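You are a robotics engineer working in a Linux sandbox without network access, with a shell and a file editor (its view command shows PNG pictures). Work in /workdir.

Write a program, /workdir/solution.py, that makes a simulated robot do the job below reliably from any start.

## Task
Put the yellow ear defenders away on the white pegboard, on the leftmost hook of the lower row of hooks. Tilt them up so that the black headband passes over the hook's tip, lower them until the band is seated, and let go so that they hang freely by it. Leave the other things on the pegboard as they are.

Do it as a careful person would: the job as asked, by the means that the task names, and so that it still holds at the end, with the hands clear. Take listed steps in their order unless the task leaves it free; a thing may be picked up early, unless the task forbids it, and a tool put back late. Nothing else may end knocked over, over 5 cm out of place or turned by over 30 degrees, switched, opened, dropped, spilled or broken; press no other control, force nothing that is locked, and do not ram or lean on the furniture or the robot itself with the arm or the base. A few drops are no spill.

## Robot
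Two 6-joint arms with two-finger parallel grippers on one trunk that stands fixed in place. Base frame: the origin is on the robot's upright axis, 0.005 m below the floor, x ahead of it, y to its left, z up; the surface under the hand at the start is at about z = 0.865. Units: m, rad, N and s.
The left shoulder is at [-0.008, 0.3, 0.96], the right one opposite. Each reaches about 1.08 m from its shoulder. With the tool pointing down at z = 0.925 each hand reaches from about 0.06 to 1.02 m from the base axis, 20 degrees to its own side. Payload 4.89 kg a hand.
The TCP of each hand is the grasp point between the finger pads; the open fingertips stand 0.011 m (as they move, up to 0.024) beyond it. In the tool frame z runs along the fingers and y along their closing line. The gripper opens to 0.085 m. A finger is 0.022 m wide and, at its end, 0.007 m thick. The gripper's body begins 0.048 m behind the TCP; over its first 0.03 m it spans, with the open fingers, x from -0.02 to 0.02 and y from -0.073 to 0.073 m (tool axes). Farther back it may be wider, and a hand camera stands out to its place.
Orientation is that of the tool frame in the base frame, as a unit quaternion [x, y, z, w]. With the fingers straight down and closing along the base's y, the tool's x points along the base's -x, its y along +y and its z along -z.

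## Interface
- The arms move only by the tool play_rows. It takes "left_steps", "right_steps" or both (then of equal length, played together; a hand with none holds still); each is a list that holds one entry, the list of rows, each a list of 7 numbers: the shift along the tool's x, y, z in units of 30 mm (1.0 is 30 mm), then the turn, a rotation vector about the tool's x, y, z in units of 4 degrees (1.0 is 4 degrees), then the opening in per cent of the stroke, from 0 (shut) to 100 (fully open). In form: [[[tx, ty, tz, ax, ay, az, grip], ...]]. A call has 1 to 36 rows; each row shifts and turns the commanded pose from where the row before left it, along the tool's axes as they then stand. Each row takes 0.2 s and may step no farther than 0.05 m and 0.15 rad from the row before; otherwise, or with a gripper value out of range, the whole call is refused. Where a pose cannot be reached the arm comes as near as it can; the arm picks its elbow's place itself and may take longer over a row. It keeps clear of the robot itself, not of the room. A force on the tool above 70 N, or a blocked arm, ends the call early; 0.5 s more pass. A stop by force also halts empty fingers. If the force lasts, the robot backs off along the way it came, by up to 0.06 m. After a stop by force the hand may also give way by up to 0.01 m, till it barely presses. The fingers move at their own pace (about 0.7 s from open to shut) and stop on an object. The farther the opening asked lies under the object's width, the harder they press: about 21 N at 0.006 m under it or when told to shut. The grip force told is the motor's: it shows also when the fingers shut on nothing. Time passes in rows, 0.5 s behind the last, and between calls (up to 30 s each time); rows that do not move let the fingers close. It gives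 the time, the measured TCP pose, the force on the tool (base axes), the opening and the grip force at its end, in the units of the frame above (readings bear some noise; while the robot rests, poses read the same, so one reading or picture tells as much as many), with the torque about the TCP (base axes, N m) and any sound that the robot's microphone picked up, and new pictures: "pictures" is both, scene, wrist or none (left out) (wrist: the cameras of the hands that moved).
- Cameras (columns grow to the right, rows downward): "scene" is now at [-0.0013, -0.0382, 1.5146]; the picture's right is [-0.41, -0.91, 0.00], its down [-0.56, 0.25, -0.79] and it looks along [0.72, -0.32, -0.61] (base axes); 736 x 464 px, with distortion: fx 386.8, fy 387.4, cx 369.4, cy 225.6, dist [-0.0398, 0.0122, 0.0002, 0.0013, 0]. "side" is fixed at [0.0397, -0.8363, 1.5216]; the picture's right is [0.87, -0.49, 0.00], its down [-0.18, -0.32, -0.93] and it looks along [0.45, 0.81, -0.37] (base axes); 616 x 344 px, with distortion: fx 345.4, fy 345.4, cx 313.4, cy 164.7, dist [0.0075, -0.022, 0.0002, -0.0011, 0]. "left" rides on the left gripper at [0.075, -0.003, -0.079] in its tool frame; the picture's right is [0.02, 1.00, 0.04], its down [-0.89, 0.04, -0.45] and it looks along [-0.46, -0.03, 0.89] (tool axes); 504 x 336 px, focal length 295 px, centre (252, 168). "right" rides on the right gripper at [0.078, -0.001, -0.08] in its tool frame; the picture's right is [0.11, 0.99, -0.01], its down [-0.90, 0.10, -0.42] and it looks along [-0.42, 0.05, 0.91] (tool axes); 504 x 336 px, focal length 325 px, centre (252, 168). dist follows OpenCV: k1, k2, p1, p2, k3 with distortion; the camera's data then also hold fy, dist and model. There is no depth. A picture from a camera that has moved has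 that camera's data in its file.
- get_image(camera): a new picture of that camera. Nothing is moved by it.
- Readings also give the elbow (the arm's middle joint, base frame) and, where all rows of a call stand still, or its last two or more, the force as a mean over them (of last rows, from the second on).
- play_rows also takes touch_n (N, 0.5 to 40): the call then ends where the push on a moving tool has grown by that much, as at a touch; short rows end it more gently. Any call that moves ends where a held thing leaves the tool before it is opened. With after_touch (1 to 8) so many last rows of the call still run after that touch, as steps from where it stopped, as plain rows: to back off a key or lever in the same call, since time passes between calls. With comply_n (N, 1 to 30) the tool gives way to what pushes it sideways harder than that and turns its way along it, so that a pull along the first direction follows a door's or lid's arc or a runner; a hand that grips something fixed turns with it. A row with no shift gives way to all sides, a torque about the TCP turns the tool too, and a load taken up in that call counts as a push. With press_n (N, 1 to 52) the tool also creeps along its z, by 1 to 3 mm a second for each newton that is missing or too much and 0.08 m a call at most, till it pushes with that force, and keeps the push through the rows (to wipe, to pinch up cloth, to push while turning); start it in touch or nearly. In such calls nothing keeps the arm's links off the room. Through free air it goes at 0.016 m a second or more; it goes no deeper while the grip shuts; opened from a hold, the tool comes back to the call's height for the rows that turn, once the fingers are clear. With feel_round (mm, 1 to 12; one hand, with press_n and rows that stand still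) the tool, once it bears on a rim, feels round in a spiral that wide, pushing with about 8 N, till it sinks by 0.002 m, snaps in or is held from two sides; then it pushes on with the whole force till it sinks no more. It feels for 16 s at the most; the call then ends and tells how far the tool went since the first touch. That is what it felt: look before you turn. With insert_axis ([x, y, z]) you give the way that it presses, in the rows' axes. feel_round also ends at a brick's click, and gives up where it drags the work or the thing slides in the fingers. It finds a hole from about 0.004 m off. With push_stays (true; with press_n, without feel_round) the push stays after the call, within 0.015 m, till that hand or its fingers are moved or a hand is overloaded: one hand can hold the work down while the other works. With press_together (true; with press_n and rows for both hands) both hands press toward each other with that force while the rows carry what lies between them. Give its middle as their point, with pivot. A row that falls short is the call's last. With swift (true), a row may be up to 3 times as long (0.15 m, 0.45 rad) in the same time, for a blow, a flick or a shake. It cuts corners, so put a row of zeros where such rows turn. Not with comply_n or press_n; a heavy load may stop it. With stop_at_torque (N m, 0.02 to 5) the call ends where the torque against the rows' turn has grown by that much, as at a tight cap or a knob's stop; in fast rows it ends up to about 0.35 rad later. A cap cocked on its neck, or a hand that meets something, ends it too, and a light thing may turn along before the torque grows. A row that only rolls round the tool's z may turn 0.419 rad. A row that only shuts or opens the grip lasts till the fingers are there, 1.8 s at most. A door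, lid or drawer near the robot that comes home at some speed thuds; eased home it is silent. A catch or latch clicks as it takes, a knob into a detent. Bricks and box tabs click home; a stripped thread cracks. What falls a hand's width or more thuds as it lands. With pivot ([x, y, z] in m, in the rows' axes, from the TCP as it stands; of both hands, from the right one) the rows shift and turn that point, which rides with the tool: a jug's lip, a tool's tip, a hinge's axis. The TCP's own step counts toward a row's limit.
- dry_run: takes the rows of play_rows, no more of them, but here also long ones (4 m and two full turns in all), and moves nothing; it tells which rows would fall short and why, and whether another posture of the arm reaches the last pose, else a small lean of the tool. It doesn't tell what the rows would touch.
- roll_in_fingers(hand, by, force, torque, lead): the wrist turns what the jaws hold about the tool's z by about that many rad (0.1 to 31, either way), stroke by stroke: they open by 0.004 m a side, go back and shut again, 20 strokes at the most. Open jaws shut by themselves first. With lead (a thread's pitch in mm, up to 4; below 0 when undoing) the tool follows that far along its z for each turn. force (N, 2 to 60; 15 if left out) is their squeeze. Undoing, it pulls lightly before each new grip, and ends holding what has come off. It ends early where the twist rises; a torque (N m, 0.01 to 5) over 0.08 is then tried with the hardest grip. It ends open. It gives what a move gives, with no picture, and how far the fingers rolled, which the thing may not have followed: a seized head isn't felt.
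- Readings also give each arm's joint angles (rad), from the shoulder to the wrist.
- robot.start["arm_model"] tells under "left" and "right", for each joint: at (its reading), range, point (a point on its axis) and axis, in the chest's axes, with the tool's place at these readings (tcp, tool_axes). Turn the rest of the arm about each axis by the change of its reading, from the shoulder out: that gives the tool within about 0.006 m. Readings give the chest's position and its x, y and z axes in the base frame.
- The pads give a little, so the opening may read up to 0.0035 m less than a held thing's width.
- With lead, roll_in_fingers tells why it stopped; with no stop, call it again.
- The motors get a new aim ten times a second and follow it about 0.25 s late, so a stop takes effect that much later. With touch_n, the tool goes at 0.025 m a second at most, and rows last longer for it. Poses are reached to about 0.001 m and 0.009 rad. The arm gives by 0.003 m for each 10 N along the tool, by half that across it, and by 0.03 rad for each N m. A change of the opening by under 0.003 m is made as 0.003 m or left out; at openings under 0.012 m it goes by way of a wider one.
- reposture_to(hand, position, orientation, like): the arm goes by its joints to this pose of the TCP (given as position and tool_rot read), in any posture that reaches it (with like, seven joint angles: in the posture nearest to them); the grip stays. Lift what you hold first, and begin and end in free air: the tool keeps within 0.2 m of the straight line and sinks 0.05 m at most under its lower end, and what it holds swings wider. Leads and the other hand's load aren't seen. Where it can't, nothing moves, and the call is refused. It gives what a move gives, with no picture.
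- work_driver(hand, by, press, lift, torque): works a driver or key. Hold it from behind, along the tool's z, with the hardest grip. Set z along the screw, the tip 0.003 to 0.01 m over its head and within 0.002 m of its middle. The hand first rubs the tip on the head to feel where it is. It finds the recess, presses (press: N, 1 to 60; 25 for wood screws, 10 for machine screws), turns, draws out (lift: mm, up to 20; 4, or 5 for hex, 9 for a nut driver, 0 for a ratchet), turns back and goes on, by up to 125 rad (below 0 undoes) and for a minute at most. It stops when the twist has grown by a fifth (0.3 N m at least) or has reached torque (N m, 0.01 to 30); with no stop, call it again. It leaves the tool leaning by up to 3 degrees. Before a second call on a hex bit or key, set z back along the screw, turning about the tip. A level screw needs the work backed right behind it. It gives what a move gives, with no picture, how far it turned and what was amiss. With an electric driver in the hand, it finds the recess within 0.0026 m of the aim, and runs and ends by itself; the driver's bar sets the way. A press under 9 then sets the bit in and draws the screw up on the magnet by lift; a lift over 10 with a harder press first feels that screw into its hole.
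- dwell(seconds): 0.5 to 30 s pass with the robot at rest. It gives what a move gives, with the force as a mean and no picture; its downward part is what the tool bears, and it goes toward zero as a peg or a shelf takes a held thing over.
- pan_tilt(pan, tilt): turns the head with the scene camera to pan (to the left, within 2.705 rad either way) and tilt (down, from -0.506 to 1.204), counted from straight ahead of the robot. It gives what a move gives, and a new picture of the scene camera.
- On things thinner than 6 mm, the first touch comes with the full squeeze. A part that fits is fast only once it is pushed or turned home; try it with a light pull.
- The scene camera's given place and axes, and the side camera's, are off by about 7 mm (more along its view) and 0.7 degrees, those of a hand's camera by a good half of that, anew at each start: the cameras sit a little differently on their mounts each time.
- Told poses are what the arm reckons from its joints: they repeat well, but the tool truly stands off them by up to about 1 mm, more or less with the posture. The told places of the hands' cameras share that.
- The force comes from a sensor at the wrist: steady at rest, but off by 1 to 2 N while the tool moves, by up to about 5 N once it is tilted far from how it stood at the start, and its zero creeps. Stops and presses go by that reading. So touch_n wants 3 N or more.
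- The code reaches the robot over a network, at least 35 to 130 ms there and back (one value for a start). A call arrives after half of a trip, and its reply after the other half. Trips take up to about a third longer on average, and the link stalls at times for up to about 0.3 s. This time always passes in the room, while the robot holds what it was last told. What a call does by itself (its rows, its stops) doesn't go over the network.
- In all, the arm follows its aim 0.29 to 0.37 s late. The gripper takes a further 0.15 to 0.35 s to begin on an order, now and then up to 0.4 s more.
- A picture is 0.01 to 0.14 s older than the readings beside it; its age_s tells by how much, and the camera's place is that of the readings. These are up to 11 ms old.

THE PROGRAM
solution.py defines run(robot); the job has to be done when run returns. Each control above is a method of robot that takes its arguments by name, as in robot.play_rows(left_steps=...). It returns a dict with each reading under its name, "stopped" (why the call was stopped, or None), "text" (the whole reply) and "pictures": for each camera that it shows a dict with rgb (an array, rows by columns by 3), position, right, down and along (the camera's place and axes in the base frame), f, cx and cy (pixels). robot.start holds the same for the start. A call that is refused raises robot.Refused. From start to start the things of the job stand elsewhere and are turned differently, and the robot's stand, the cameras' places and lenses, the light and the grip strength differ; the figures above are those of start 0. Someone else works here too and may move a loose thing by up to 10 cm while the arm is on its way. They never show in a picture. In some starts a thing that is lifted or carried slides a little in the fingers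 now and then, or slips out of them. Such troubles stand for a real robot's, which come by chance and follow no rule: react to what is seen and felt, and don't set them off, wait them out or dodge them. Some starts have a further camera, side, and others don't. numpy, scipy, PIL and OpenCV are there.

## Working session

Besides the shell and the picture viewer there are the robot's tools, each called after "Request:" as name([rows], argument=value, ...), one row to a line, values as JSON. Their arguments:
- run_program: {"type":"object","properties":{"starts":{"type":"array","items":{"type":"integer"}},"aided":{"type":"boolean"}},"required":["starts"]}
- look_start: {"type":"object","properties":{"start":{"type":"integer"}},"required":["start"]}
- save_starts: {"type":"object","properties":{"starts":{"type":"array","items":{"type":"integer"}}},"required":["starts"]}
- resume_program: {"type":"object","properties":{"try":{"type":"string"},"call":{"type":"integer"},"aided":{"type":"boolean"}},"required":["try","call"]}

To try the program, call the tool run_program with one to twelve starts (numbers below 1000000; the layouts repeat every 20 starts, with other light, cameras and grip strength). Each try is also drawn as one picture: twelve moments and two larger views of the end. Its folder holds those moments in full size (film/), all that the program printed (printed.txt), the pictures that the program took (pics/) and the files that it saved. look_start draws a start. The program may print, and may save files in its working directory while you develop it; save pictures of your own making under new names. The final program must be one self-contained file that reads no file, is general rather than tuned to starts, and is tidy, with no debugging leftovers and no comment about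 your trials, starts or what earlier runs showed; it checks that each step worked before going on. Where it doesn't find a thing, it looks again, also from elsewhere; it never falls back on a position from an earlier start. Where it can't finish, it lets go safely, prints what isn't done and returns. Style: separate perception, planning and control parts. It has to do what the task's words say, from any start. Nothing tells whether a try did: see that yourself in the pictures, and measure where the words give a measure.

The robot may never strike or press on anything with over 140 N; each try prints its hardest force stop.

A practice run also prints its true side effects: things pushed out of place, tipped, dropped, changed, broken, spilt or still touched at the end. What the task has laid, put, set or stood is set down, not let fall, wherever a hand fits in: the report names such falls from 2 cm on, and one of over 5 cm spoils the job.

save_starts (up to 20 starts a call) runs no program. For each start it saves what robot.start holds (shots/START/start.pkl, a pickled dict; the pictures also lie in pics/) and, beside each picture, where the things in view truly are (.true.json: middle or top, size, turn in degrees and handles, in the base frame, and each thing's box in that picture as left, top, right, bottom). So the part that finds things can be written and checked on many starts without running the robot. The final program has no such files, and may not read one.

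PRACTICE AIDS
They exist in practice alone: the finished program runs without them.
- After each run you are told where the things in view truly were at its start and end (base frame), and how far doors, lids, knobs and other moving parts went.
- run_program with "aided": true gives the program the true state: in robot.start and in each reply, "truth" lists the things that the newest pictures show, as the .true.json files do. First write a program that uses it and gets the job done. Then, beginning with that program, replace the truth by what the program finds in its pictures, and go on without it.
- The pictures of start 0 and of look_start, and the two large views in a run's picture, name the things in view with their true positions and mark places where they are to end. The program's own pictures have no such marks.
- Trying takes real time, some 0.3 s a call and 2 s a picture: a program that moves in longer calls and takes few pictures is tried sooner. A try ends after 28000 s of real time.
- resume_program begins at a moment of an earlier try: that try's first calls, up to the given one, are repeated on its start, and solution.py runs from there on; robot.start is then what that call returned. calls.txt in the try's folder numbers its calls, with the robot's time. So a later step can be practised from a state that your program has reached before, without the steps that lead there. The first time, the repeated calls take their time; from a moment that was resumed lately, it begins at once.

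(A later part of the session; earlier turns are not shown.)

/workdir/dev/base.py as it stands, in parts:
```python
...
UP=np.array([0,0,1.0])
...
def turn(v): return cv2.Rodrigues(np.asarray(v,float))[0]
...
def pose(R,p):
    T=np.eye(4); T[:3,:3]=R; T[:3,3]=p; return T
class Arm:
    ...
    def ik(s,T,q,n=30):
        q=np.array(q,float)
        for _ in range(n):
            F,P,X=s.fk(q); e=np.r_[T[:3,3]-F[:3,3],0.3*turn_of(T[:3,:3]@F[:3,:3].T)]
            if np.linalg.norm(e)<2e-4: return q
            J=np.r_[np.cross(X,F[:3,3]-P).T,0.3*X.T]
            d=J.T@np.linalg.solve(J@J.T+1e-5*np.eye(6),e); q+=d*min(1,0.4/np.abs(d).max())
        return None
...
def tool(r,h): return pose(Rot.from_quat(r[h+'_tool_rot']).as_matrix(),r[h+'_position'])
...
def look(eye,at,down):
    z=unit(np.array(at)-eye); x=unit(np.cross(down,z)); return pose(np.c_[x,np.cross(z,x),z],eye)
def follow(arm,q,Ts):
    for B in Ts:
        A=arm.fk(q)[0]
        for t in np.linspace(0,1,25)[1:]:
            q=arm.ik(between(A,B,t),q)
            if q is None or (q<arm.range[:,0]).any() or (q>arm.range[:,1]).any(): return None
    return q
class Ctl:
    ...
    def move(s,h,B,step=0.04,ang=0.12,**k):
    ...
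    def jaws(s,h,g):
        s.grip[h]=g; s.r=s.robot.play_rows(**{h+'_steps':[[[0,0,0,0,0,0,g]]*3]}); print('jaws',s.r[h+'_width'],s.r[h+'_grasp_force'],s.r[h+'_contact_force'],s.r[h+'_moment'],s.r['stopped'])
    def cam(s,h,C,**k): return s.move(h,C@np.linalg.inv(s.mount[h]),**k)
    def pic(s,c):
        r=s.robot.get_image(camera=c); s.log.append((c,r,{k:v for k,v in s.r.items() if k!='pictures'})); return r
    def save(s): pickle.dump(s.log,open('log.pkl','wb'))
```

View /workdir/dev/a.png

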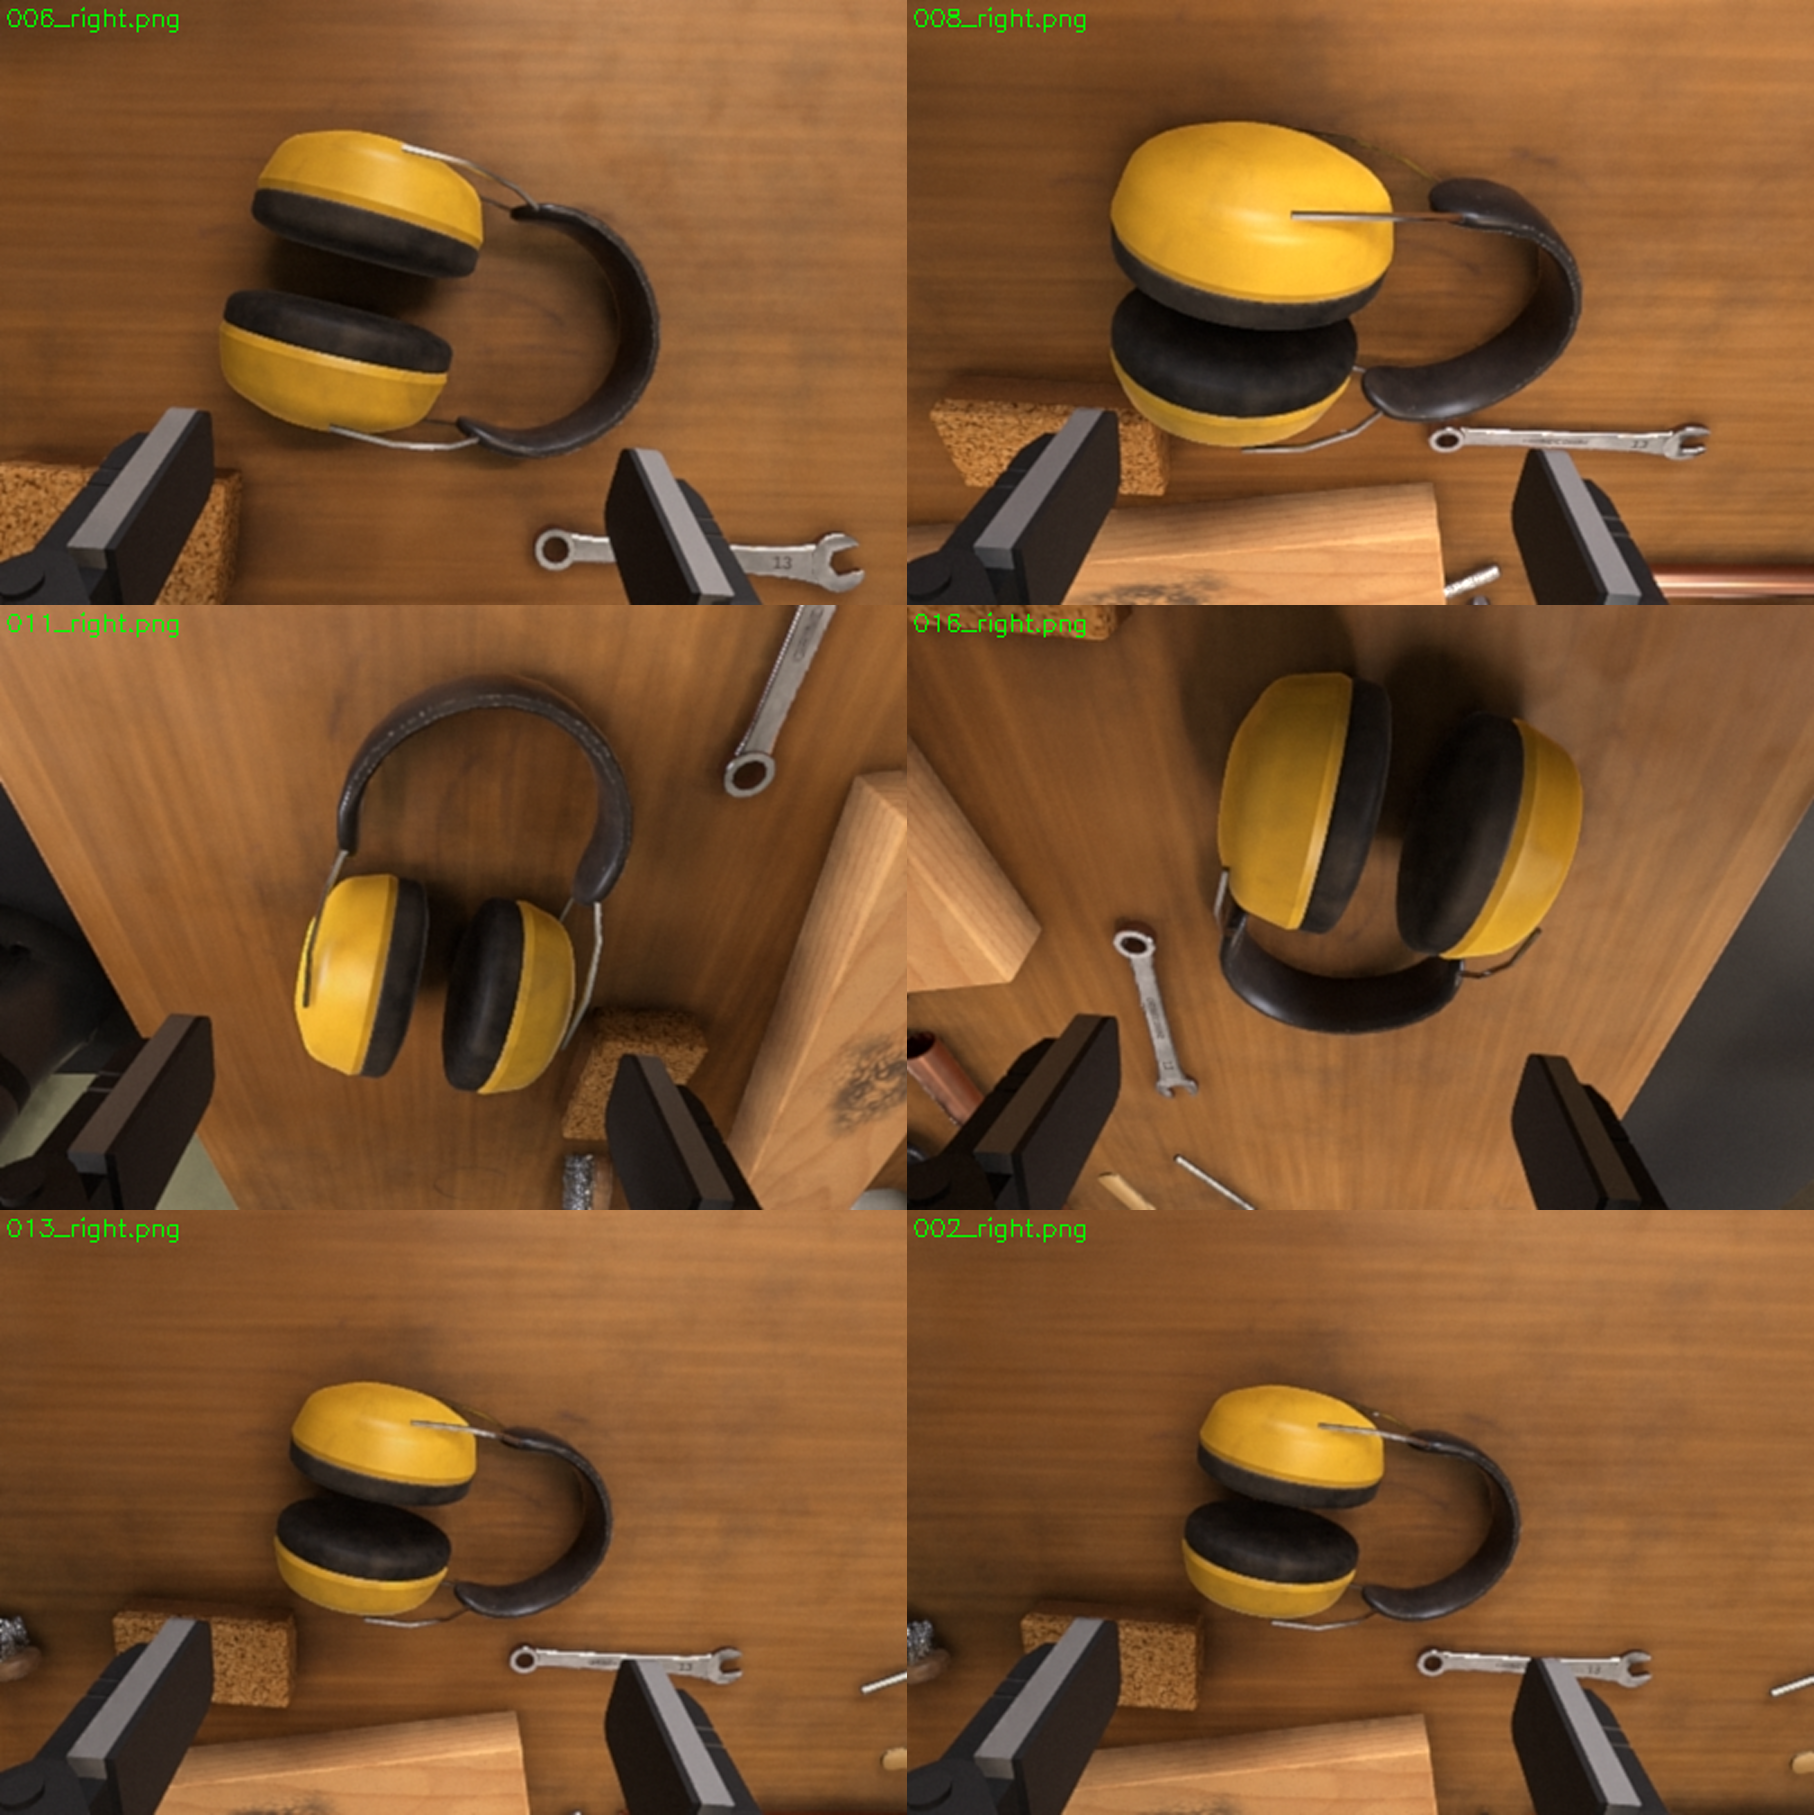

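View /workdir/dev/b.png

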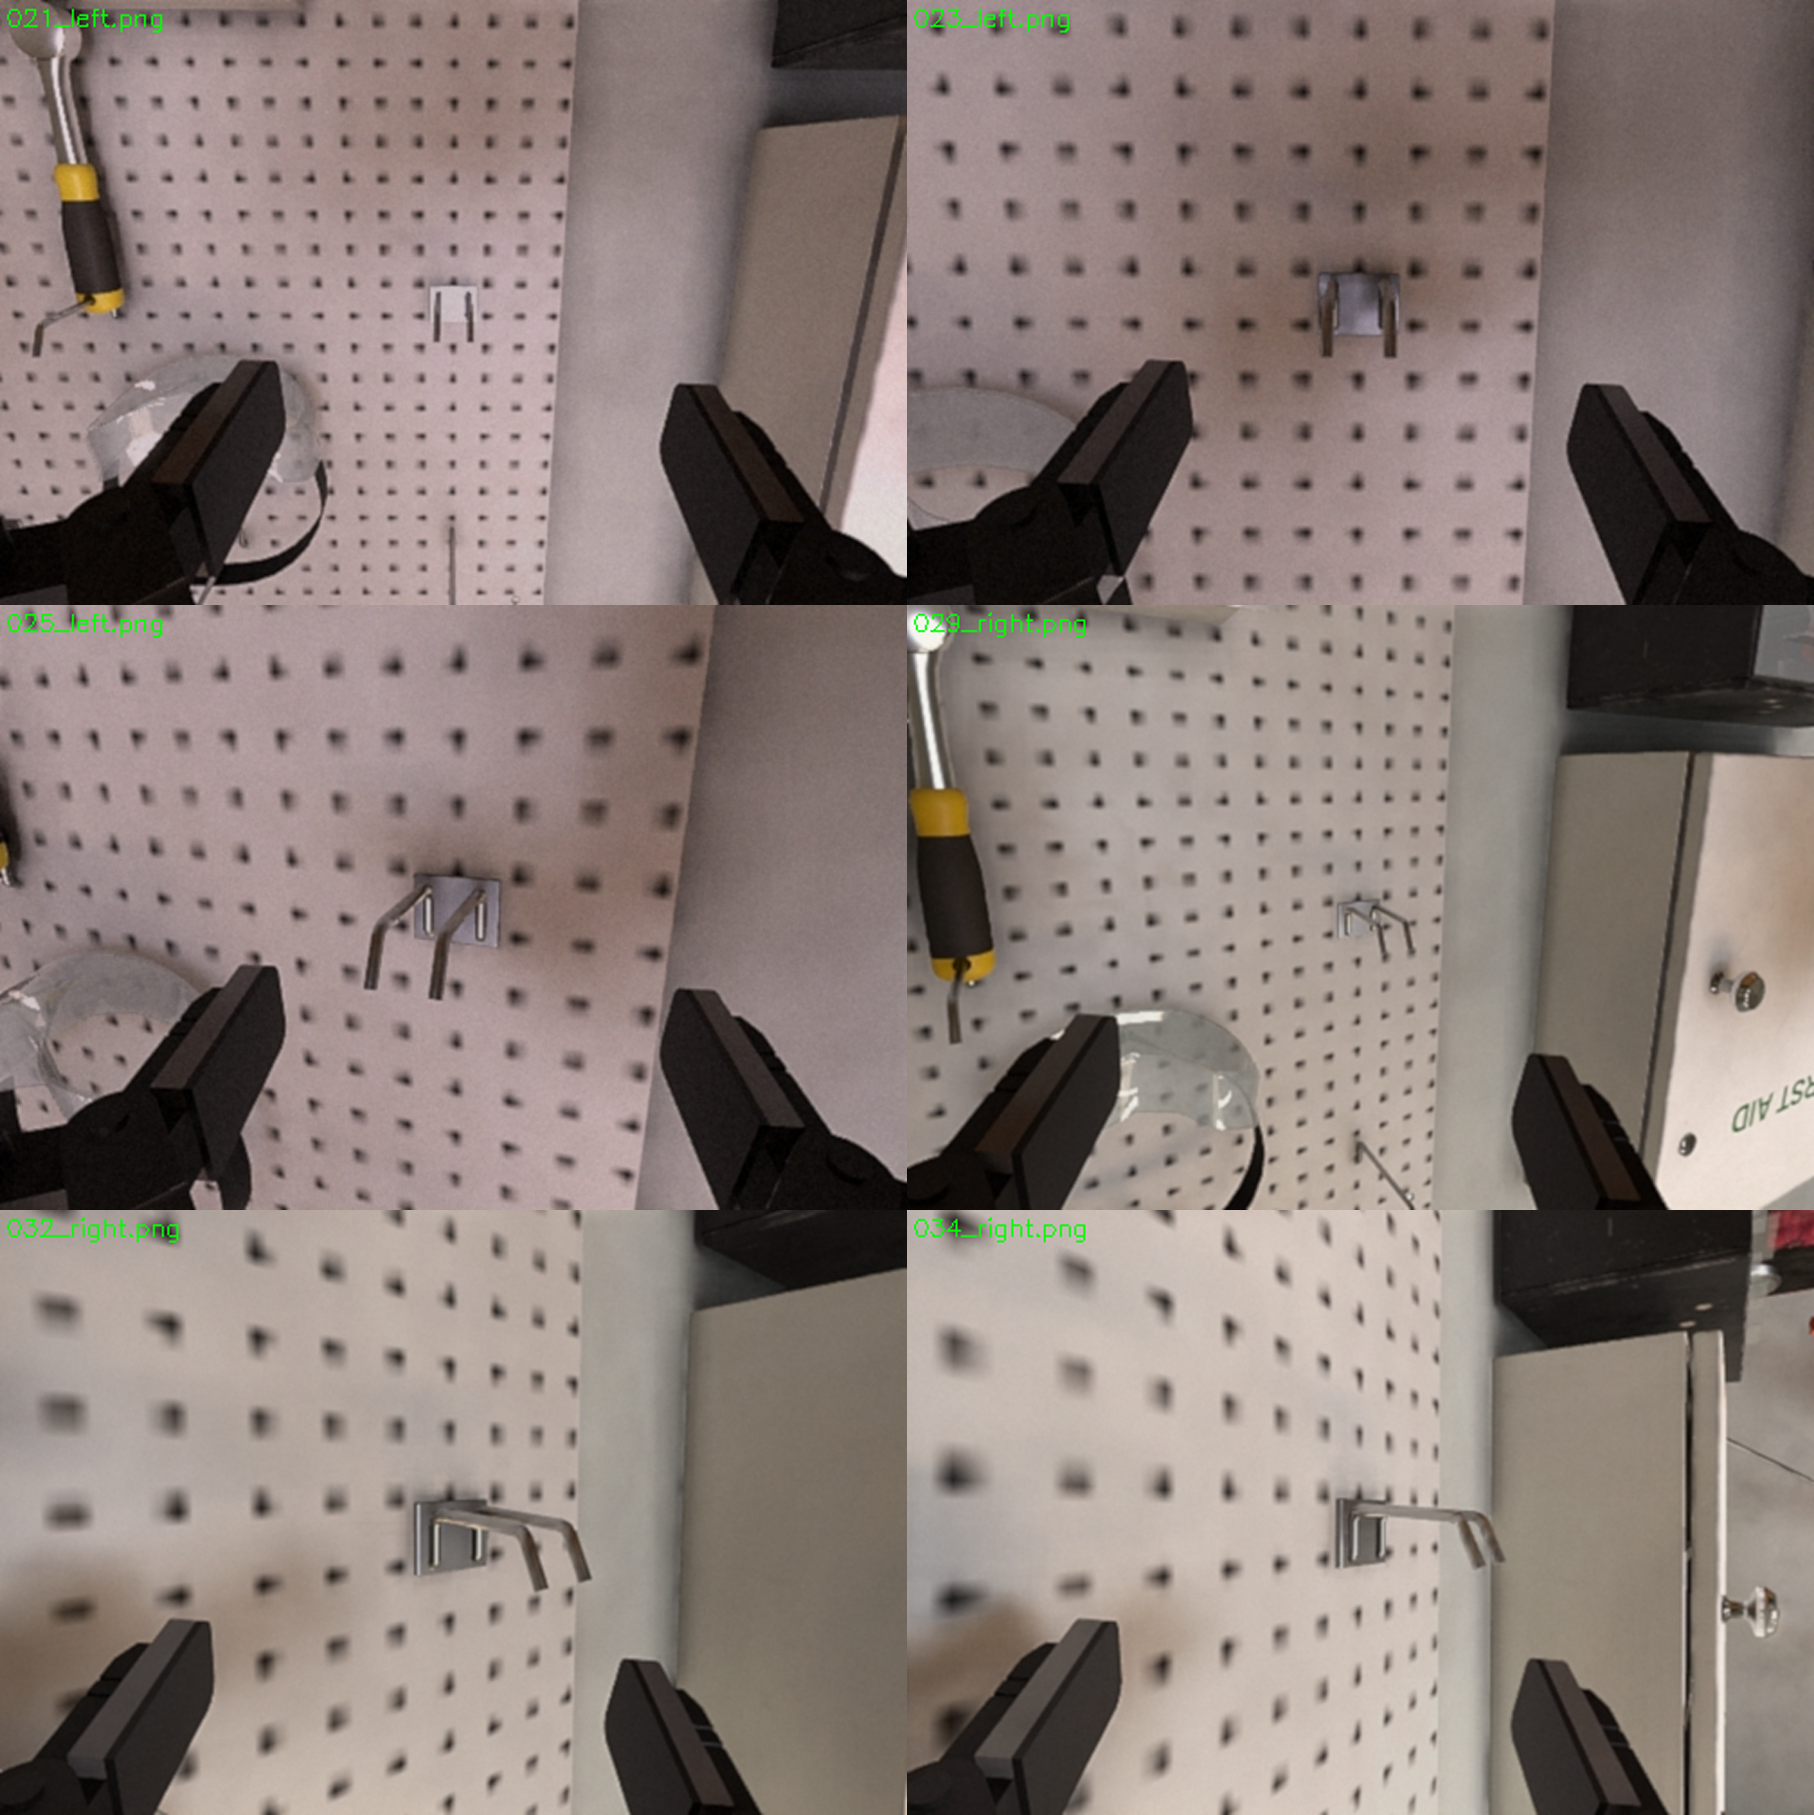

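View /workdir/dev/c.png

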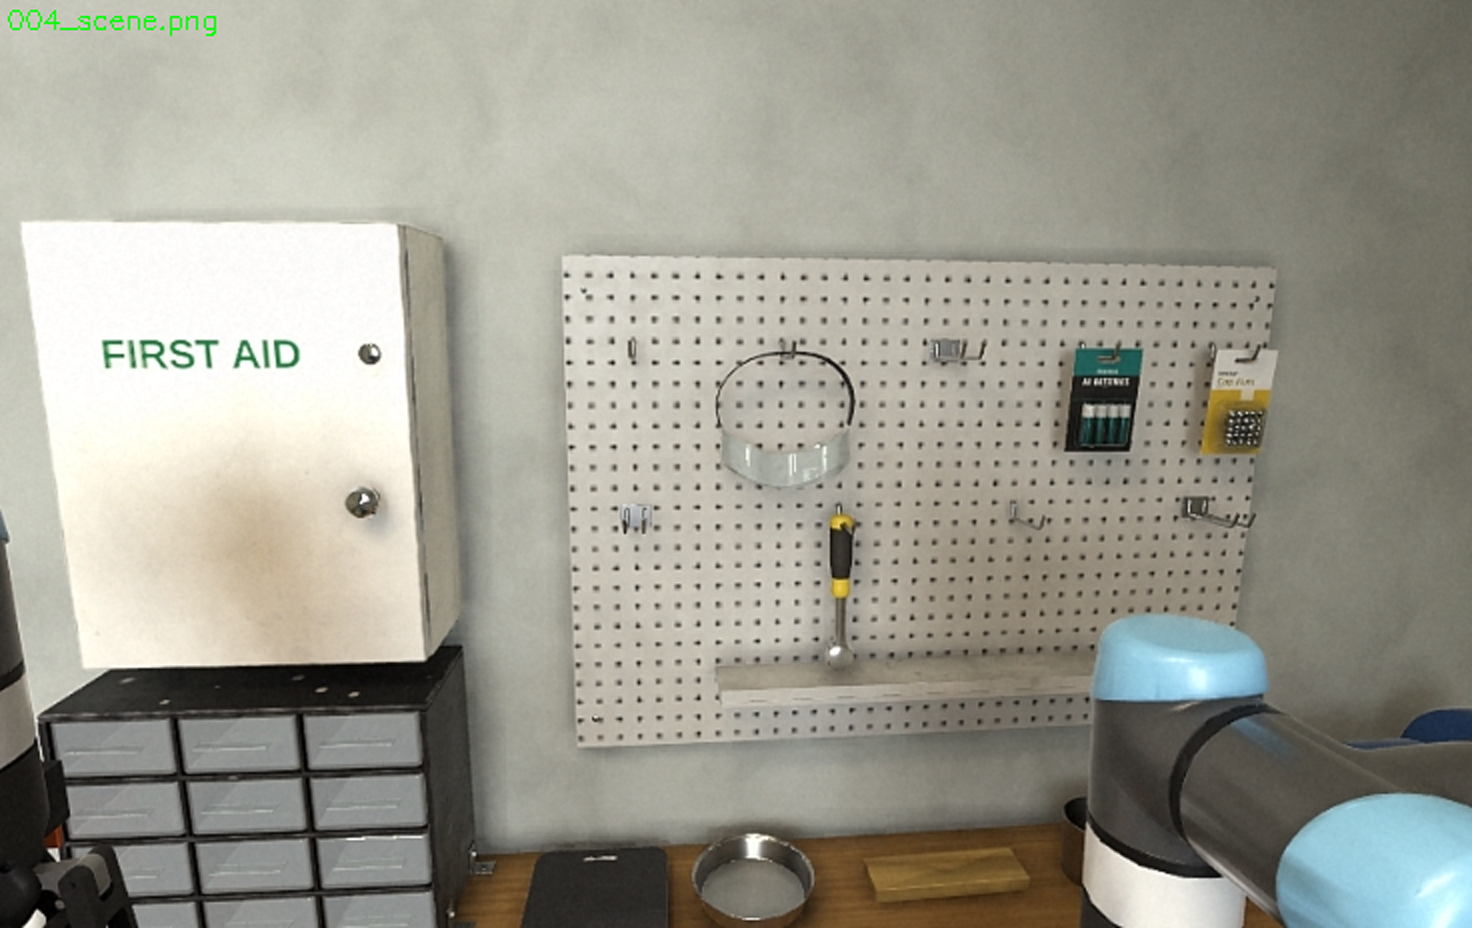

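```bash
cd /workdir; cat > dev/tri.py <<'E'
import json,numpy as np,cv2
def load(d,n):
    p=json.load(open(f'{d}/{n}.json')); p={k:(np.array(v) if isinstance(v,list) else v) for k,v in p.items()}; p['rgb']=cv2.imread(f'{d}/{n}.png')[...,::-1].copy(); return p
def ray(p,u,v):
    K=np.array([[p['f'],0,p['cx']],[0,p.get('fy',p['f']),p['cy']],[0,0,1]])
    x,y=cv2.undistortPoints(np.array([[[u,v]]],float),K,np.array(p.get('dist',np.zeros(5)),float)).ravel()
    d=p['right']*x+p['down']*y+p['along']; return p['position'],d/np.linalg.norm(d)
def tri(rs):
    A=sum(np.eye(3)-np.outer(d,d) for o,d in rs); b=sum((np.eye(3)-np.outer(d,d))@o for o,d in rs)
    x=np.linalg.solve(A,b); return x.round(4),[round(1000*float(np.linalg.norm(np.cross(x-o,d))),1) for o,d in rs]
E
cat > dev/t1.py <<'E'
from tri import *
D='/workdir/runs/003_start0/pics'
off={'021_left':(0,0),'023_left':(907,0),'025_left':(0,605),'029_right':(907,605),'032_right':(0,1210),'034_right':(907,1210),
'006_right':(0,0),'008_right':(907,0),'011_right':(0,605),'016_right':(907,605),'013_right':(0,1210)}
def R(n,u,v):
    if 'scene' in n: return ray(load(D,n),u/2,v/2)
    return ray(load(D,n),(u-off[n][0])/1.8,(v-off[n][1])/1.8)
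a,b,c,d='025_left','032_right','034_right','023_left'
print('tipR',tri([R(a,371,988),R(b,541,1588),R(c,1479,1564),R(d,1327,355)]))
print('tipL',tri([R(a,435,997),R(b,585,1580),R(c,1500,1560),R(d,1390,356)]))
print('bendR',tri([R(a,378,932),R(b,525,1533),R(c,1463,1519)]))
print('bendL',tri([R(a,442,940),R(b,570,1527),R(c,1482,1517)]))
print('rootR',tri([R(a,428,888),R(b,437,1515),R(c,1354,1510)]))
print('plate',tri([R(a,416,873),R(b,418,1503),R(d,1319,272),R(c,1340,1499)]),tri([R(a,497,947),R(b,486,1566),R(d,1398,336),R(c,1386,1558)]))
s='004_scene'
print('cab front low',tri([R(s,425,660),R('029_right',1697,753),R(c,1722,1331)]))
print('cab back low',tri([R(s,459,614),R('029_right',1560,758),R(c,1495,1358),R('021_left',762,128)]))
print('knob',tri([R(s,361,503),R('029_right',1750,991),R(c,1770,1611)]))
print('ratchet top',tri([R(s,842,520),R('029_right',963,970),R('021_left',98,303)]))
print('goggle left',tri([R(s,722,455),R('029_right',1256,1080),R('021_left',316,405)]))
print('band endA',tri([R('006_right',538,208),R('008_right',1466,217),R('011_right',598,903)]))
print('band endB',tri([R('006_right',478,439),R('008_right',1381,413),R('011_right',346,851)]))
print('band top edge',tri([R('006_right',654,355),R('008_right',1576,315),R('011_right',492,700)]))
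print('wire A',tri([R('006_right',403,148),R('008_right',1292,216),R('011_right',567,1043)]))
print('wire B',tri([R('006_right',330,428),R('008_right',1243,450),R('011_right',306,1005)]))
E
cd dev; python3 t1.py
```

```text
tipR (array([0.8945, 0.0058, 1.3421]), [3.2, 3.5, 3.4, 3.7])
tipL (array([0.8948, 0.0271, 1.3424]), [3.4, 3.6, 3.3, 3.6])
bendR (array([0.9008, 0.0061, 1.3274]), [5.0, 2.1, 2.9])
bendL (array([0.9015, 0.0274, 1.3274]), [4.4, 2.2, 2.3])
rootR (array([0.946 , 0.0067, 1.3245]), [5.2, 2.8, 2.5])
plate (array([9.4850e-01, 2.0000e-04, 1.3185e+00]), [4.2, 4.2, 4.4, 4.3]) (array([0.9483, 0.0338, 1.3454]), [3.7, 4.2, 3.0, 2.6])
cab front low (array([0.8361, 0.2465, 1.2152]), [5.5, 9.9, 6.6])
cab back low (array([0.9809, 0.2492, 1.2103]), [4.0, 6.6, 2.9, 9.1])
knob (array([0.8052, 0.293 , 1.3963]), [2.0, 3.8, 3.2])
ratchet top (array([ 0.94  , -0.2355,  1.3304]), [5.1, 4.0, 8.5])
goggle left (array([ 0.9233, -0.0819,  1.417 ]), [4.7, 15.6, 19.4])
band endA (array([ 0.3813, -0.229 ,  0.9331]), [24.6, 37.5, 58.8])
band endB (array([ 0.4008, -0.2422,  0.9485]), [41.8, 15.4, 52.0])
band top edge (array([ 0.4085, -0.1772,  0.8994]), [7.2, 5.1, 4.6])
wire A (array([ 0.3698, -0.2795,  0.9555]), [29.0, 39.2, 63.3])
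wire B (array([ 0.3859, -0.2852,  0.9776]), [46.6, 12.6, 52.4])
```

```bash
cd /workdir/dev; cat >> t1.py <<'E'
print()
print('band endA',tri([R('006_right',538,208),R('008_right',1466,217),R('011_right',346,851)]))
print('band endB',tri([R('006_right',478,439),R('008_right',1381,413),R('011_right',598,903)]))
print('wire A',tri([R('006_right',403,148),R('008_right',1292,216),R('011_right',306,1005),R('016_right',1538,930)]))
print('wire B',tri([R('006_right',330,428),R('008_right',1243,450),R('011_right',567,1043),R('016_right',1225,868)]))
print('spanner',tri([R('006_right',555,549),R('008_right',1445,439),R('011_right',750,773),R('016_right',1134,943)]))
E
python3 t1.py | tail -5
cat > reach.py <<'E'
from base import *
import json
for s in range(20):
    st=pickle.load(open(f'../shots/{s}/start.pkl','rb')); th=json.load(open(f'../shots/{s}/pics/000_scene.true.json'))['things']
    H=np.array(th[1]['top']); a=np.radians(th[1]['yaw']+90); n=np.array([np.cos(a),np.sin(a),0]); l=np.cross(UP,n)
    out=[]
    for h,sg in (('left',1),('right',-1)):
        arm=Arm(st,h)
        for side in (sg,-sg):
          for tilt in (0,10):
            R=turn(l*np.radians(tilt))@np.c_[-UP,l,n]; p=H+0.005*n+side*0.05*l-0.015*UP
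            q=follow(arm,arm.at,[pose(R,p-0.25*n)])
            best=None
            for d in np.arange(-0.1,0.15,0.005):
                q2=arm.ik(pose(R,p+d*n),q)
                if q2 is None or q2[2]<0.15: break
                q=q2;best=d
            out.append(f'{h[0]}{side:+d} t{tilt} {best*1000:4.0f}' if best is not None else 'none')
    print(s,H,th[1]['yaw'],' | '.join(out))
E
python3 reach.py
```

```text
band endA (array([ 0.3525, -0.2296,  0.912 ]), [0.9, 2.6, 2.0])
band endB (array([ 0.4491, -0.2549,  0.9132]), [0.6, 0.9, 0.9])
wire A (array([ 0.3337, -0.2845,  0.9401]), [2.3, 1.1, 1.6, 3.6])
wire B (array([ 0.4384, -0.3106,  0.9393]), [1.1, 0.8, 2.2, 3.9])
spanner (array([ 0.5078, -0.2172,  0.8792]), [1.7, 0.1, 1.3, 2.9])
0 [0.918 0.017 1.327] -90.0 l+1 t0   80 | l+1 t10   80 | l-1 t0   20 | l-1 t10   20 | r-1 t0   60 | r-1 t10   60 | r+1 t0   -5 | r+1 t10   -5
1 [ 0.998 -0.035  1.32 ] -97.0 l+1 t0  -20 | l+1 t10  -20 | l-1 t0  -65 | l-1 t10  -65 | r-1 t0    0 | r-1 t10    0 | r+1 t0  -80 | r+1 t10  -80
2 [0.935 0.036 1.332] -88.0 l+1 t0   70 | l+1 t10   65 | l-1 t0    5 | l-1 t10    5 | r-1 t0   35 | r-1 t10   30 | r+1 t0  -30 | r+1 t10  -30
3 [0.937 0.083 1.327] -86.0 l+1 t0   90 | l+1 t10   85 | l-1 t0   30 | l-1 t10   30 | r-1 t0    5 | r-1 t10    5 | r+1 t0  -60 | r+1 t10  -60
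4 [0.969 0.177 1.327] -85.0 l+1 t0   90 | l+1 t10   85 | l-1 t0   45 | l-1 t10   45 | r-1 t0  -90 | r-1 t10  -90 | none | none
5 [0.963 0.223 1.325] -86.0 l+1 t0  105 | l+1 t10  105 | l-1 t0   70 | l-1 t10   70 | none | none | none | none
6 [0.919 0.075 1.317] -89.0 l+1 t0  110 | l+1 t10  105 | l-1 t0   55 | l-1 t10   55 | r-1 t0   30 | r-1 t10   30 | r+1 t0  -50 | r+1 t10  -45
7 [0.971 0.103 1.321] -95.0 l+1 t0   65 | l+1 t10   65 | l-1 t0   35 | l-1 t10   35 | r-1 t0  -65 | r-1 t10  -60 | none | none
8 [0.936 0.033 1.329] -89.0 l+1 t0   70 | l+1 t10   65 | l-1 t0   10 | l-1 t10   10 | r-1 t0   35 | r-1 t10   35 | r+1 t0  -35 | r+1 t10  -30
9 [0.974 0.031 1.314] -87.0 l+1 t0   30 | l+1 t10   30 | l-1 t0  -35 | l-1 t10  -35 | r-1 t0    5 | r-1 t10    5 | r+1 t0  -55 | r+1 t10  -50
10 [ 0.928 -0.004  1.312] -91.0 l+1 t0   65 | l+1 t10   65 | l-1 t0    5 | l-1 t10    5 | r-1 t0   65 | r-1 t10   65 | r+1 t0    0 | r+1 t10    5
11 [0.94  0.149 1.314] -84.0 l+1 t0  115 | l+1 t10  115 | l-1 t0   65 | l-1 t10   65 | r-1 t0  -35 | r-1 t10  -30 | none | none
12 [0.942 0.038 1.314] -89.0 l+1 t0   70 | l+1 t10   70 | l-1 t0   10 | l-1 t10   10 | r-1 t0   30 | r-1 t10   30 | r+1 t0  -35 | r+1 t10  -35
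13 [ 0.922 -0.015  1.319] -92.0 l+1 t0   60 | l+1 t10   60 | l-1 t0    0 | l-1 t10    5 | r-1 t0   75 | r-1 t10   75 | r+1 t0   10 | r+1 t10   10
14 [ 0.939 -0.036  1.316] -94.0 l+1 t0   35 | l+1 t10   35 | l-1 t0  -20 | l-1 t10  -20 | r-1 t0   70 | r-1 t10   70 | r+1 t0    0 | r+1 t10    5
15 [ 0.94  -0.065  1.322] -95.0 l+1 t0   20 | l+1 t10   20 | l-1 t0  -40 | l-1 t10  -40 | r-1 t0   80 | r-1 t10   80 | r+1 t0   15 | r+1 t10   15
16 [0.95  0.04  1.313] -86.0 l+1 t0   60 | l+1 t10   60 | l-1 t0   -5 | l-1 t10   -5 | r-1 t0   25 | r-1 t10   25 | r+1 t0  -35 | r+1 t10  -30
17 [0.931 0.054 1.326] -88.0 l+1 t0   85 | l+1 t10   80 | l-1 t0   25 | l-1 t10   25 | r-1 t0   30 | r-1 t10   30 | r+1 t0  -40 | r+1 t10  -40
18 [0.928 0.088 1.313] -89.0 l+1 t0  105 | l+1 t10  105 | l-1 t0   55 | l-1 t10   55 | r-1 t0   15 | r-1 t10   15 | r+1 t0  -65 | r+1 t10  -65
19 [0.935 0.05  1.321] -90.0 l+1 t0   80 | l+1 t10   80 | l-1 t0   25 | l-1 t10   25 | r-1 t0   25 | r-1 t10   25 | r+1 t0  -50 | r+1 t10  -45
```

```bash
cd /workdir; cat > dev/ex2.py <<'E'
def thing(r,n):
    return ([t for t in r['truth'] if n in t['name']] or [None])[0]
def grasp(side,th,lean,depth=0.006):
    th=np.radians(th); r=np.array([side*np.sin(th),np.cos(th),0]); t=np.array([side*np.cos(th),-np.sin(th),0])
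    z=-UP*np.cos(np.radians(lean))-t*np.sin(np.radians(lean)); y=np.cross(-UP,t); x=np.cross(y,z)
    return pose(np.c_[x,y,z],r*0.049+depth*UP)
def shift(T,d): return pose(T[:3,:3],T[:3,3]+d)
def run(robot):
    c=Ctl(robot); E=thing(robot.start,'ear'); Hk=thing(robot.start,'hook'); H=np.array(Hk['top'])
    th,lean={-2:(90,0),11:(60,15),-77:(75,0)}[int(E['yaw'])]
    a=np.radians(Hk['yaw']+90); n=np.array([np.cos(a),np.sin(a),0]); l=np.cross(UP,n)
    R=turn(UP*np.radians(E['yaw']))@turn([-np.radians(10),0,0]); O=pose(R,np.array(E['handles'][0])-0.047*R[:,1])
    G=grasp(-1,th,lean); h='left'
    c.move('right',pose(tool(c.r,'right')[:3,:3],[0.4,-0.45,1.25]))
    c.grip[h]=45
    T=O@G; c.move(h,shift(T,0.15*UP)); c.pic(h); c.move(h,shift(T,-0.05*T[:3,2])); c.move(h,T,step=0.015); c.pic(h)
    c.jaws(h,0); c.jaws(h,0); c.pic(h); print(thing(c.pic('scene'),'ear'))
    c.move(h,shift(T,0.05*UP),step=0.01); c.pic(h); print(thing(c.pic('scene'),'ear'))
    c.move(h,shift(T,0.2*UP),step=0.02); print(thing(c.pic(h),'ear'))
    print(robot.dwell(seconds=5)[h+'_contact_force']);  print(thing(c.pic(h),'ear'))
    Rh=turn(l*np.radians(10))@np.c_[-l,UP,-n]
    top=H+0.003*n+0.032*UP
    Oh=pose(Rh,top-0.045*Rh[:,1]); Th=Oh@G
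    c.move(h,shift(Th,-0.25*n),step=0.03,ang=0.08); print(thing(c.pic(h),'ear'))
    robot.pan_tilt(pan=0.0,tilt=0.25)
    c.cam('right',look(H-0.25*n-0.3*l-0.06*UP,H-0.05*UP-0.03*n,UP)); c.pic('right')
    c.move(h,shift(Th,-0.08*n),step=0.03); c.pic(h); print(thing(c.pic('right'),'ear'))
    c.move(h,Th,step=0.01,touch_n=4); c.pic(h); print(thing(c.pic('right'),'ear'))
    c.move(h,shift(Th,-0.04*UP),step=0.003,touch_n=3); print(c.r['text']); c.pic(h); print(thing(c.pic('right'),'ear'))
    c.jaws(h,25); c.pic(h); print(thing(c.pic('right'),'ear'))
    T=tool(c.r,h); c.move(h,shift(T,-0.08*T[:3,2]),step=0.01);c.pic(h); print(thing(c.pic('right'),'ear'))
    c.move(h,shift(T,-0.25*n+0.1*l-0.1*UP));c.pic(h); print(thing(c.pic('right'),'ear'))
    c.save()
E
cat dev/base.py dev/ex2.py > solution.py
```

```text
(no output)
```

Request:
run_program(starts=[4,8], aided=true)

```text
start 4: the program ran to its end; ended at 51 s after 40 calls; force stops 0; side effects: none; picture: runs/004_start4/film.png
truly, at the start (base frame, m): ear defenders middle [0.362, -0.062, 0.906], turned -2.0 degrees; bottom left pegboard hook top [0.969, 0.177, 1.327], turned -85.0 degrees
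truly, at the end (base frame, m): ear defenders middle [0.957, 0.177, 1.243], turned -85.0 degrees; bottom left pegboard hook top [0.969, 0.177, 1.327], turned -85.0 degrees; safety goggles middle [0.985, 0.001, 1.453], turned 95.0 degrees; ratchet middle [1.01, -0.074, 1.234], turned -175.0 degrees; top right small parts cabinet drawer middle [0.907, 0.465, 1.111], slid to 0.0 (shut 0.0, open 0.125); second right small parts cabinet drawer middle [0.907, 0.465, 1.038], slid to 0.0 (shut 0.0, open 0.125); copper elbow middle [0.696, 0.365, 0.878], turned 115.0 degrees; wooden putty spatula middle [0.644, 0.244, 0.866], turned 94.0 degrees; copper pipe middle [0.712, 0.167, 0.876], turned 102.0 degrees; third right small parts cabinet drawer middle [0.907, 0.465, 0.965], slid to 0.0 (shut 0.0, open 0.125); parts scale tare button middle [0.8, 0.159, 0.884], slid to -0.0 (shut 0.0, open 0.002); flux brush middle [0.569, 0.196, 0.869], turned 82.0 degrees; top middle small parts cabinet drawer middle [0.895, 0.594, 1.111], slid to 0.0 (shut 0.0, open 0.125); parts scale middle [0.88, 0.221, 0.874], turned -85.0 degrees; sponge middle [0.557, 0.463, 0.881]; second middle small parts cabinet drawer middle [0.895, 0.594, 1.038], slid to 0.0 (shut 0.0, open 0.125)
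truly, parts that move: right bench drawer slides from 0 (shut) to 360 (open) mm: 0 at the start, 0 to 0 on the way, 0 at the end; middle bench drawer slides from 0 (shut) to 360 (open) mm: 0 at the start, 0 to 0 on the way, 0 at the end; top right small parts cabinet drawer slides from 0 (shut) to 125 (open) mm: 0 at the start, 0 to 0 on the way, 0 at the end; first aid cabinet door turns from 0 (shut) to 105 (open) degrees: 0 at the start, 0 to 0 on the way, 0 at the end; second right small parts cabinet drawer slides from 0 (shut) to 125 (open) mm: 0 at the start, 0 to 0 on the way, 0 at the end; parts scale tare button slides from 0 (shut) to 2 (open) mm: -0 at the start, -0 to -0 on the way, -0 at the end; top middle small parts cabinet drawer slides from 0 (shut) to 125 (open) mm: 0 at the start, 0 to 0 on the way, 0 at the end; third right small parts cabinet drawer slides from 0 (shut) to 125 (open) mm: 0 at the start, 0 to 0 on the way, 0 at the end
1, 0.168, 1.277], 'size': [0.126, 0.191, 0.082], 'yaw': -84.0, 'tilt': 92, 'foot_top_z': [1.175, 1.379], 'handles': [[0.971, 0.179, 1.367]]}
left err mm [-0.9  0.5  8.1] deg [-0.27 -0.27  0.15] stopped in row 14 (left hand): the force on the tool changed by as much as was asked; the commanded pose now lies on the row's line, as far along as the tool got F [-2.3, -0.7, 0.1] M [0.11, -0.02, 0.23] w 0.0103 23.8 [0.122 0.695 1.028 3.121 1.778 0.042]
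clock: 44.5
left_position: [0.9531, 0.2254, 1.2838]
left_tool_rot: [-0.036, 0.764, 0.027, 0.644]
left_contact_force: [-2.3, -0.7, 0.1]
left_moment: [0.11, -0.02, 0.23]
left_width: 0.0103
left_grasp_force: 23.8
left_joint angles: [0.122, 0.695, 0.0, 1.028, 3.121, 1.778, 0.042]
left_elbow: [0.3291, 0.38, 1.286]
right_position: [0.8065, -0.0554, 1.3136]
right_tool_rot: [-0.401, 0.709, 0.231, 0.532]
right_contact_force: [3.1, 2.6, -3.7]
right_moment: [0.26, -0.14, 0.18]
right_width: 0.0852
right_grasp_force: 0.2
right_joint angles: [0.079, 0.449, 0.0, 1.22, 2.759, 0.784, -0.459]
right_elbow: [0.2439, -0.3992, 1.3429]
left joints allow a turn about the tool's z of: [2.967, -2.967]
chest position: [0.0001, -0.0002, 0.96]
chest axes: [[1.0, 0.0, 0.0], [0.0, 1.0, 0.0], [0.0, 0.0, 1.0]]
head pan, tilt: [0.002, 0.25]
stopped in row 14 (left hand): the force on the tool changed by as much as was asked; the commanded pose now lies on the row's line, as far along as the tool got
{'name': 'ear defenders', 'centre': [0.951, 0.168, 1.246], 'size': [0.126, 0.191, 0.082], 'yaw': -83.0, 'tilt': 92, 'foot_top_z': [1.143, 1.349], 'handles': [[0.971, 0.181, 1.336]]}
jaws 0.0216 0.0 [-2.8, -0.7, -0.1] [0.06, -0.04, 0.13] None
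{'name': 'ear defenders', 'centre': [0.957, 0.177, 1.243], 'size': [0.126, 0.191, 0.082], 'yaw': -85.0, 'tilt': 96, 'foot_top_z': [1.143, 1.343], 'handles': [[0.971, 0.177, 1.335]]}
left err mm [0.1 1.  0. ] deg [0. 0. 0.] None F [-2.4, -0.9, -0.4] M [0.07, -0.07, 0.15] w 0.0216 0.1 [0.152 0.504 1.297 3.189 1.808 0.04 ]
{'name': 'ear defenders', 'centre': [0.957, 0.177, 1.243], 'size': [0.126, 0.191, 0.082], 'yaw': -85.0, 'tilt': 96, 'foot_top_z': [1.143, 1.343], 'handles': [[0.971, 0.177, 1.335]]}
left err mm [ 0.4 -0.9 -0.6] deg [0. 0. 0.] None F [-2.5, -1.1, -0.5] M [0.08, -0.1, 0.2] w 0.0216 0.0 [0.016 0.192 2.07  3.655 1.674 0.014]
{'name': 'ear defenders', 'centre': [0.957, 0.177, 1.243], 'size': [0.126, 0.191, 0.082], 'yaw': -85.0, 'tilt': 96, 'foot_top_z': [1.143, 1.343], 'handles': [[0.971, 0.177, 1.335]]}

start 8: the program ran to its end; ended at 51 s after 40 calls; force stops 0; side effects: none; picture: runs/004_start8/film.png
truly, at the start (base frame, m): ear defenders middle [0.308, 0.068, 0.908], turned 11.0 degrees; bottom left pegboard hook top [0.936, 0.033, 1.329], turned -89.0 degrees
truly, at the end (base frame, m): ear defenders middle [0.924, 0.031, 1.245], turned -90.0 degrees; bottom left pegboard hook top [0.936, 0.033, 1.329], turned -89.0 degrees; safety goggles middle [0.938, -0.145, 1.455], turned 90.0 degrees; ratchet middle [0.957, -0.221, 1.236], turned -179.0 degrees; top right small parts cabinet drawer middle [0.897, 0.325, 1.113], slid to 0.0 (shut 0.0, open 0.125); second right small parts cabinet drawer middle [0.897, 0.325, 1.04], slid to 0.0 (shut 0.0, open 0.125); copper elbow middle [0.65, 0.252, 0.878], turned 120.0 degrees; wooden putty spatula middle [0.595, 0.126, 0.868], turned 85.0 degrees; third right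 small parts cabinet drawer middle [0.897, 0.325, 0.967], slid to 0.0 (shut 0.0, open 0.125); copper pipe middle [0.65, 0.018, 0.878], turned 91.0 degrees; top middle small parts cabinet drawer middle [0.896, 0.454, 1.113], slid to 0.0 (shut 0.0, open 0.125); flux brush middle [0.52, 0.156, 0.871], turned 138.0 degrees; parts scale tare button middle [0.791, 0.024, 0.886], slid to -0.0 (shut 0.0, open 0.002); first aid cabinet door middle [0.845, 0.433, 1.437], turned to 0.0 degrees (shut 0.0, open 105.0); parts scale middle [0.87, 0.088, 0.876], turned -83.0 degrees; sponge middle [0.577, 0.369, 0.883]
truly, parts that move: right bench drawer slides from 0 (shut) to 360 (open) mm: 0 at the start, 0 to 0 on the way, 0 at the end; top right small parts cabinet drawer slides from 0 (shut) to 125 (open) mm: 0 at the start, 0 to 0 on the way, 0 at the end; first aid cabinet door turns from 0 (shut) to 105 (open) degrees: 0 at the start, 0 to 0 on the way, 0 at the end; second right small parts cabinet drawer slides from 0 (shut) to 125 (open) mm: 0 at the start, 0 to 0 on the way, 0 at the end; top middle small parts cabinet drawer slides from 0 (shut) to 125 (open) mm: 0 at the start, 0 to 0 on the way, 0 at the end; third right small parts cabinet drawer slides from 0 (shut) to 125 (open) mm: 0 at the start, 0 to 0 on the way, 0 at the end; parts scale tare button slides from 0 (shut) to 2 (open) mm: -0 at the start, -0 to -0 on the way, -0 at the end
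82], 'yaw': -88.0, 'tilt': 91, 'foot_top_z': [1.177, 1.392], 'handles': [[0.939, 0.041, 1.372]]}
left err mm [-0.4  0.9  4.2] deg [-0.1  -0.2   0.31] stopped in row 14 (left hand): the force on the tool changed by as much as was asked; the commanded pose now lies on the row's line, as far along as the tool got F [0.4, -3.1, -2.7] M [0.06, -0.36, 0.49] w 0.0116 38.7 [ 0.278  0.815  0.908  3.349  1.74  -0.524]
clock: 44.1
left_position: [0.9284, 0.0762, 1.3061]
left_tool_rot: [0.21, 0.654, 0.147, 0.712]
left_contact_force: [0.4, -3.1, -2.7]
left_moment: [0.06, -0.36, 0.49]
left_width: 0.0116
left_grasp_force: 38.7
left_joint angles: [0.278, 0.815, 0.0, 0.908, 3.349, 1.74, -0.524]
left_elbow: [0.3551, 0.329, 1.252]
right_position: [0.7525, -0.1804, 1.3082]
right_tool_rot: [-0.42, 0.738, 0.221, 0.48]
right_contact_force: [-1.2, 1.3, -2.5]
right_moment: [0.18, -0.14, -0.31]
right_width: 0.0853
right_grasp_force: 0.1
right_joint angles: [-0.127, 0.215, 0.0, 1.431, 2.412, 0.661, -0.771]
right_elbow: [0.1509, -0.425, 1.3749]
left joints allow a turn about the tool's z of: [2.443, -3.491]
chest position: [0.0002, -0.0, 0.9601]
chest axes: [[1.0, 0.0, -0.0001], [0.0, 1.0, 0.0], [0.0001, 0.0, 1.0]]
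head pan, tilt: [0.002, 0.25]
stopped in row 14 (left hand): the force on the tool changed by as much as was asked; the commanded pose now lies on the row's line, as far along as the tool got
{'name': 'ear defenders', 'centre': [0.917, 0.019, 1.25], 'size': [0.126, 0.191, 0.082], 'yaw': -87.0, 'tilt': 91, 'foot_top_z': [1.142, 1.358], 'handles': [[0.939, 0.041, 1.338]]}
jaws 0.0208 0.0 [-0.2, -3.6, -2.2] [-0.04, -0.38, 0.51] None
{'name': 'ear defenders', 'centre': [0.924, 0.031, 1.245], 'size': [0.126, 0.191, 0.082], 'yaw': -90.0, 'tilt': 96, 'foot_top_z': [1.144, 1.347], 'handles': [[0.938, 0.034, 1.337]]}
left err mm [-0.4 -0.3  0.3] deg [-0.03 -0.12  0.14] None F [0.6, -2.9, -1.7] M [-0.01, -0.32, 0.39] w 0.0208 0.0 [ 0.298  0.62   1.255  3.503  1.763 -0.525]
{'name': 'ear defenders', 'centre': [0.924, 0.031, 1.245], 'size': [0.126, 0.191, 0.082], 'yaw': -90.0, 'tilt': 96, 'foot_top_z': [1.144, 1.347], 'handles': [[0.938, 0.034, 1.337]]}
left err mm [0.  0.5 1.4] deg [-0.08  0.26 -0.02] None F [0.2, -3.7, -2.1] M [-0.04, -0.36, 0.52] w 0.0208 0.1 [ 0.22   0.321  2.002  3.946  1.679 -0.518]
{'name': 'ear defenders', 'centre': [0.924, 0.031, 1.245], 'size': [0.126, 0.191, 0.082], 'yaw': -90.0, 'tilt': 96, 'foot_top_z': [1.144, 1.347], 'handles': [[0.938, 0.034, 1.337]]}
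```

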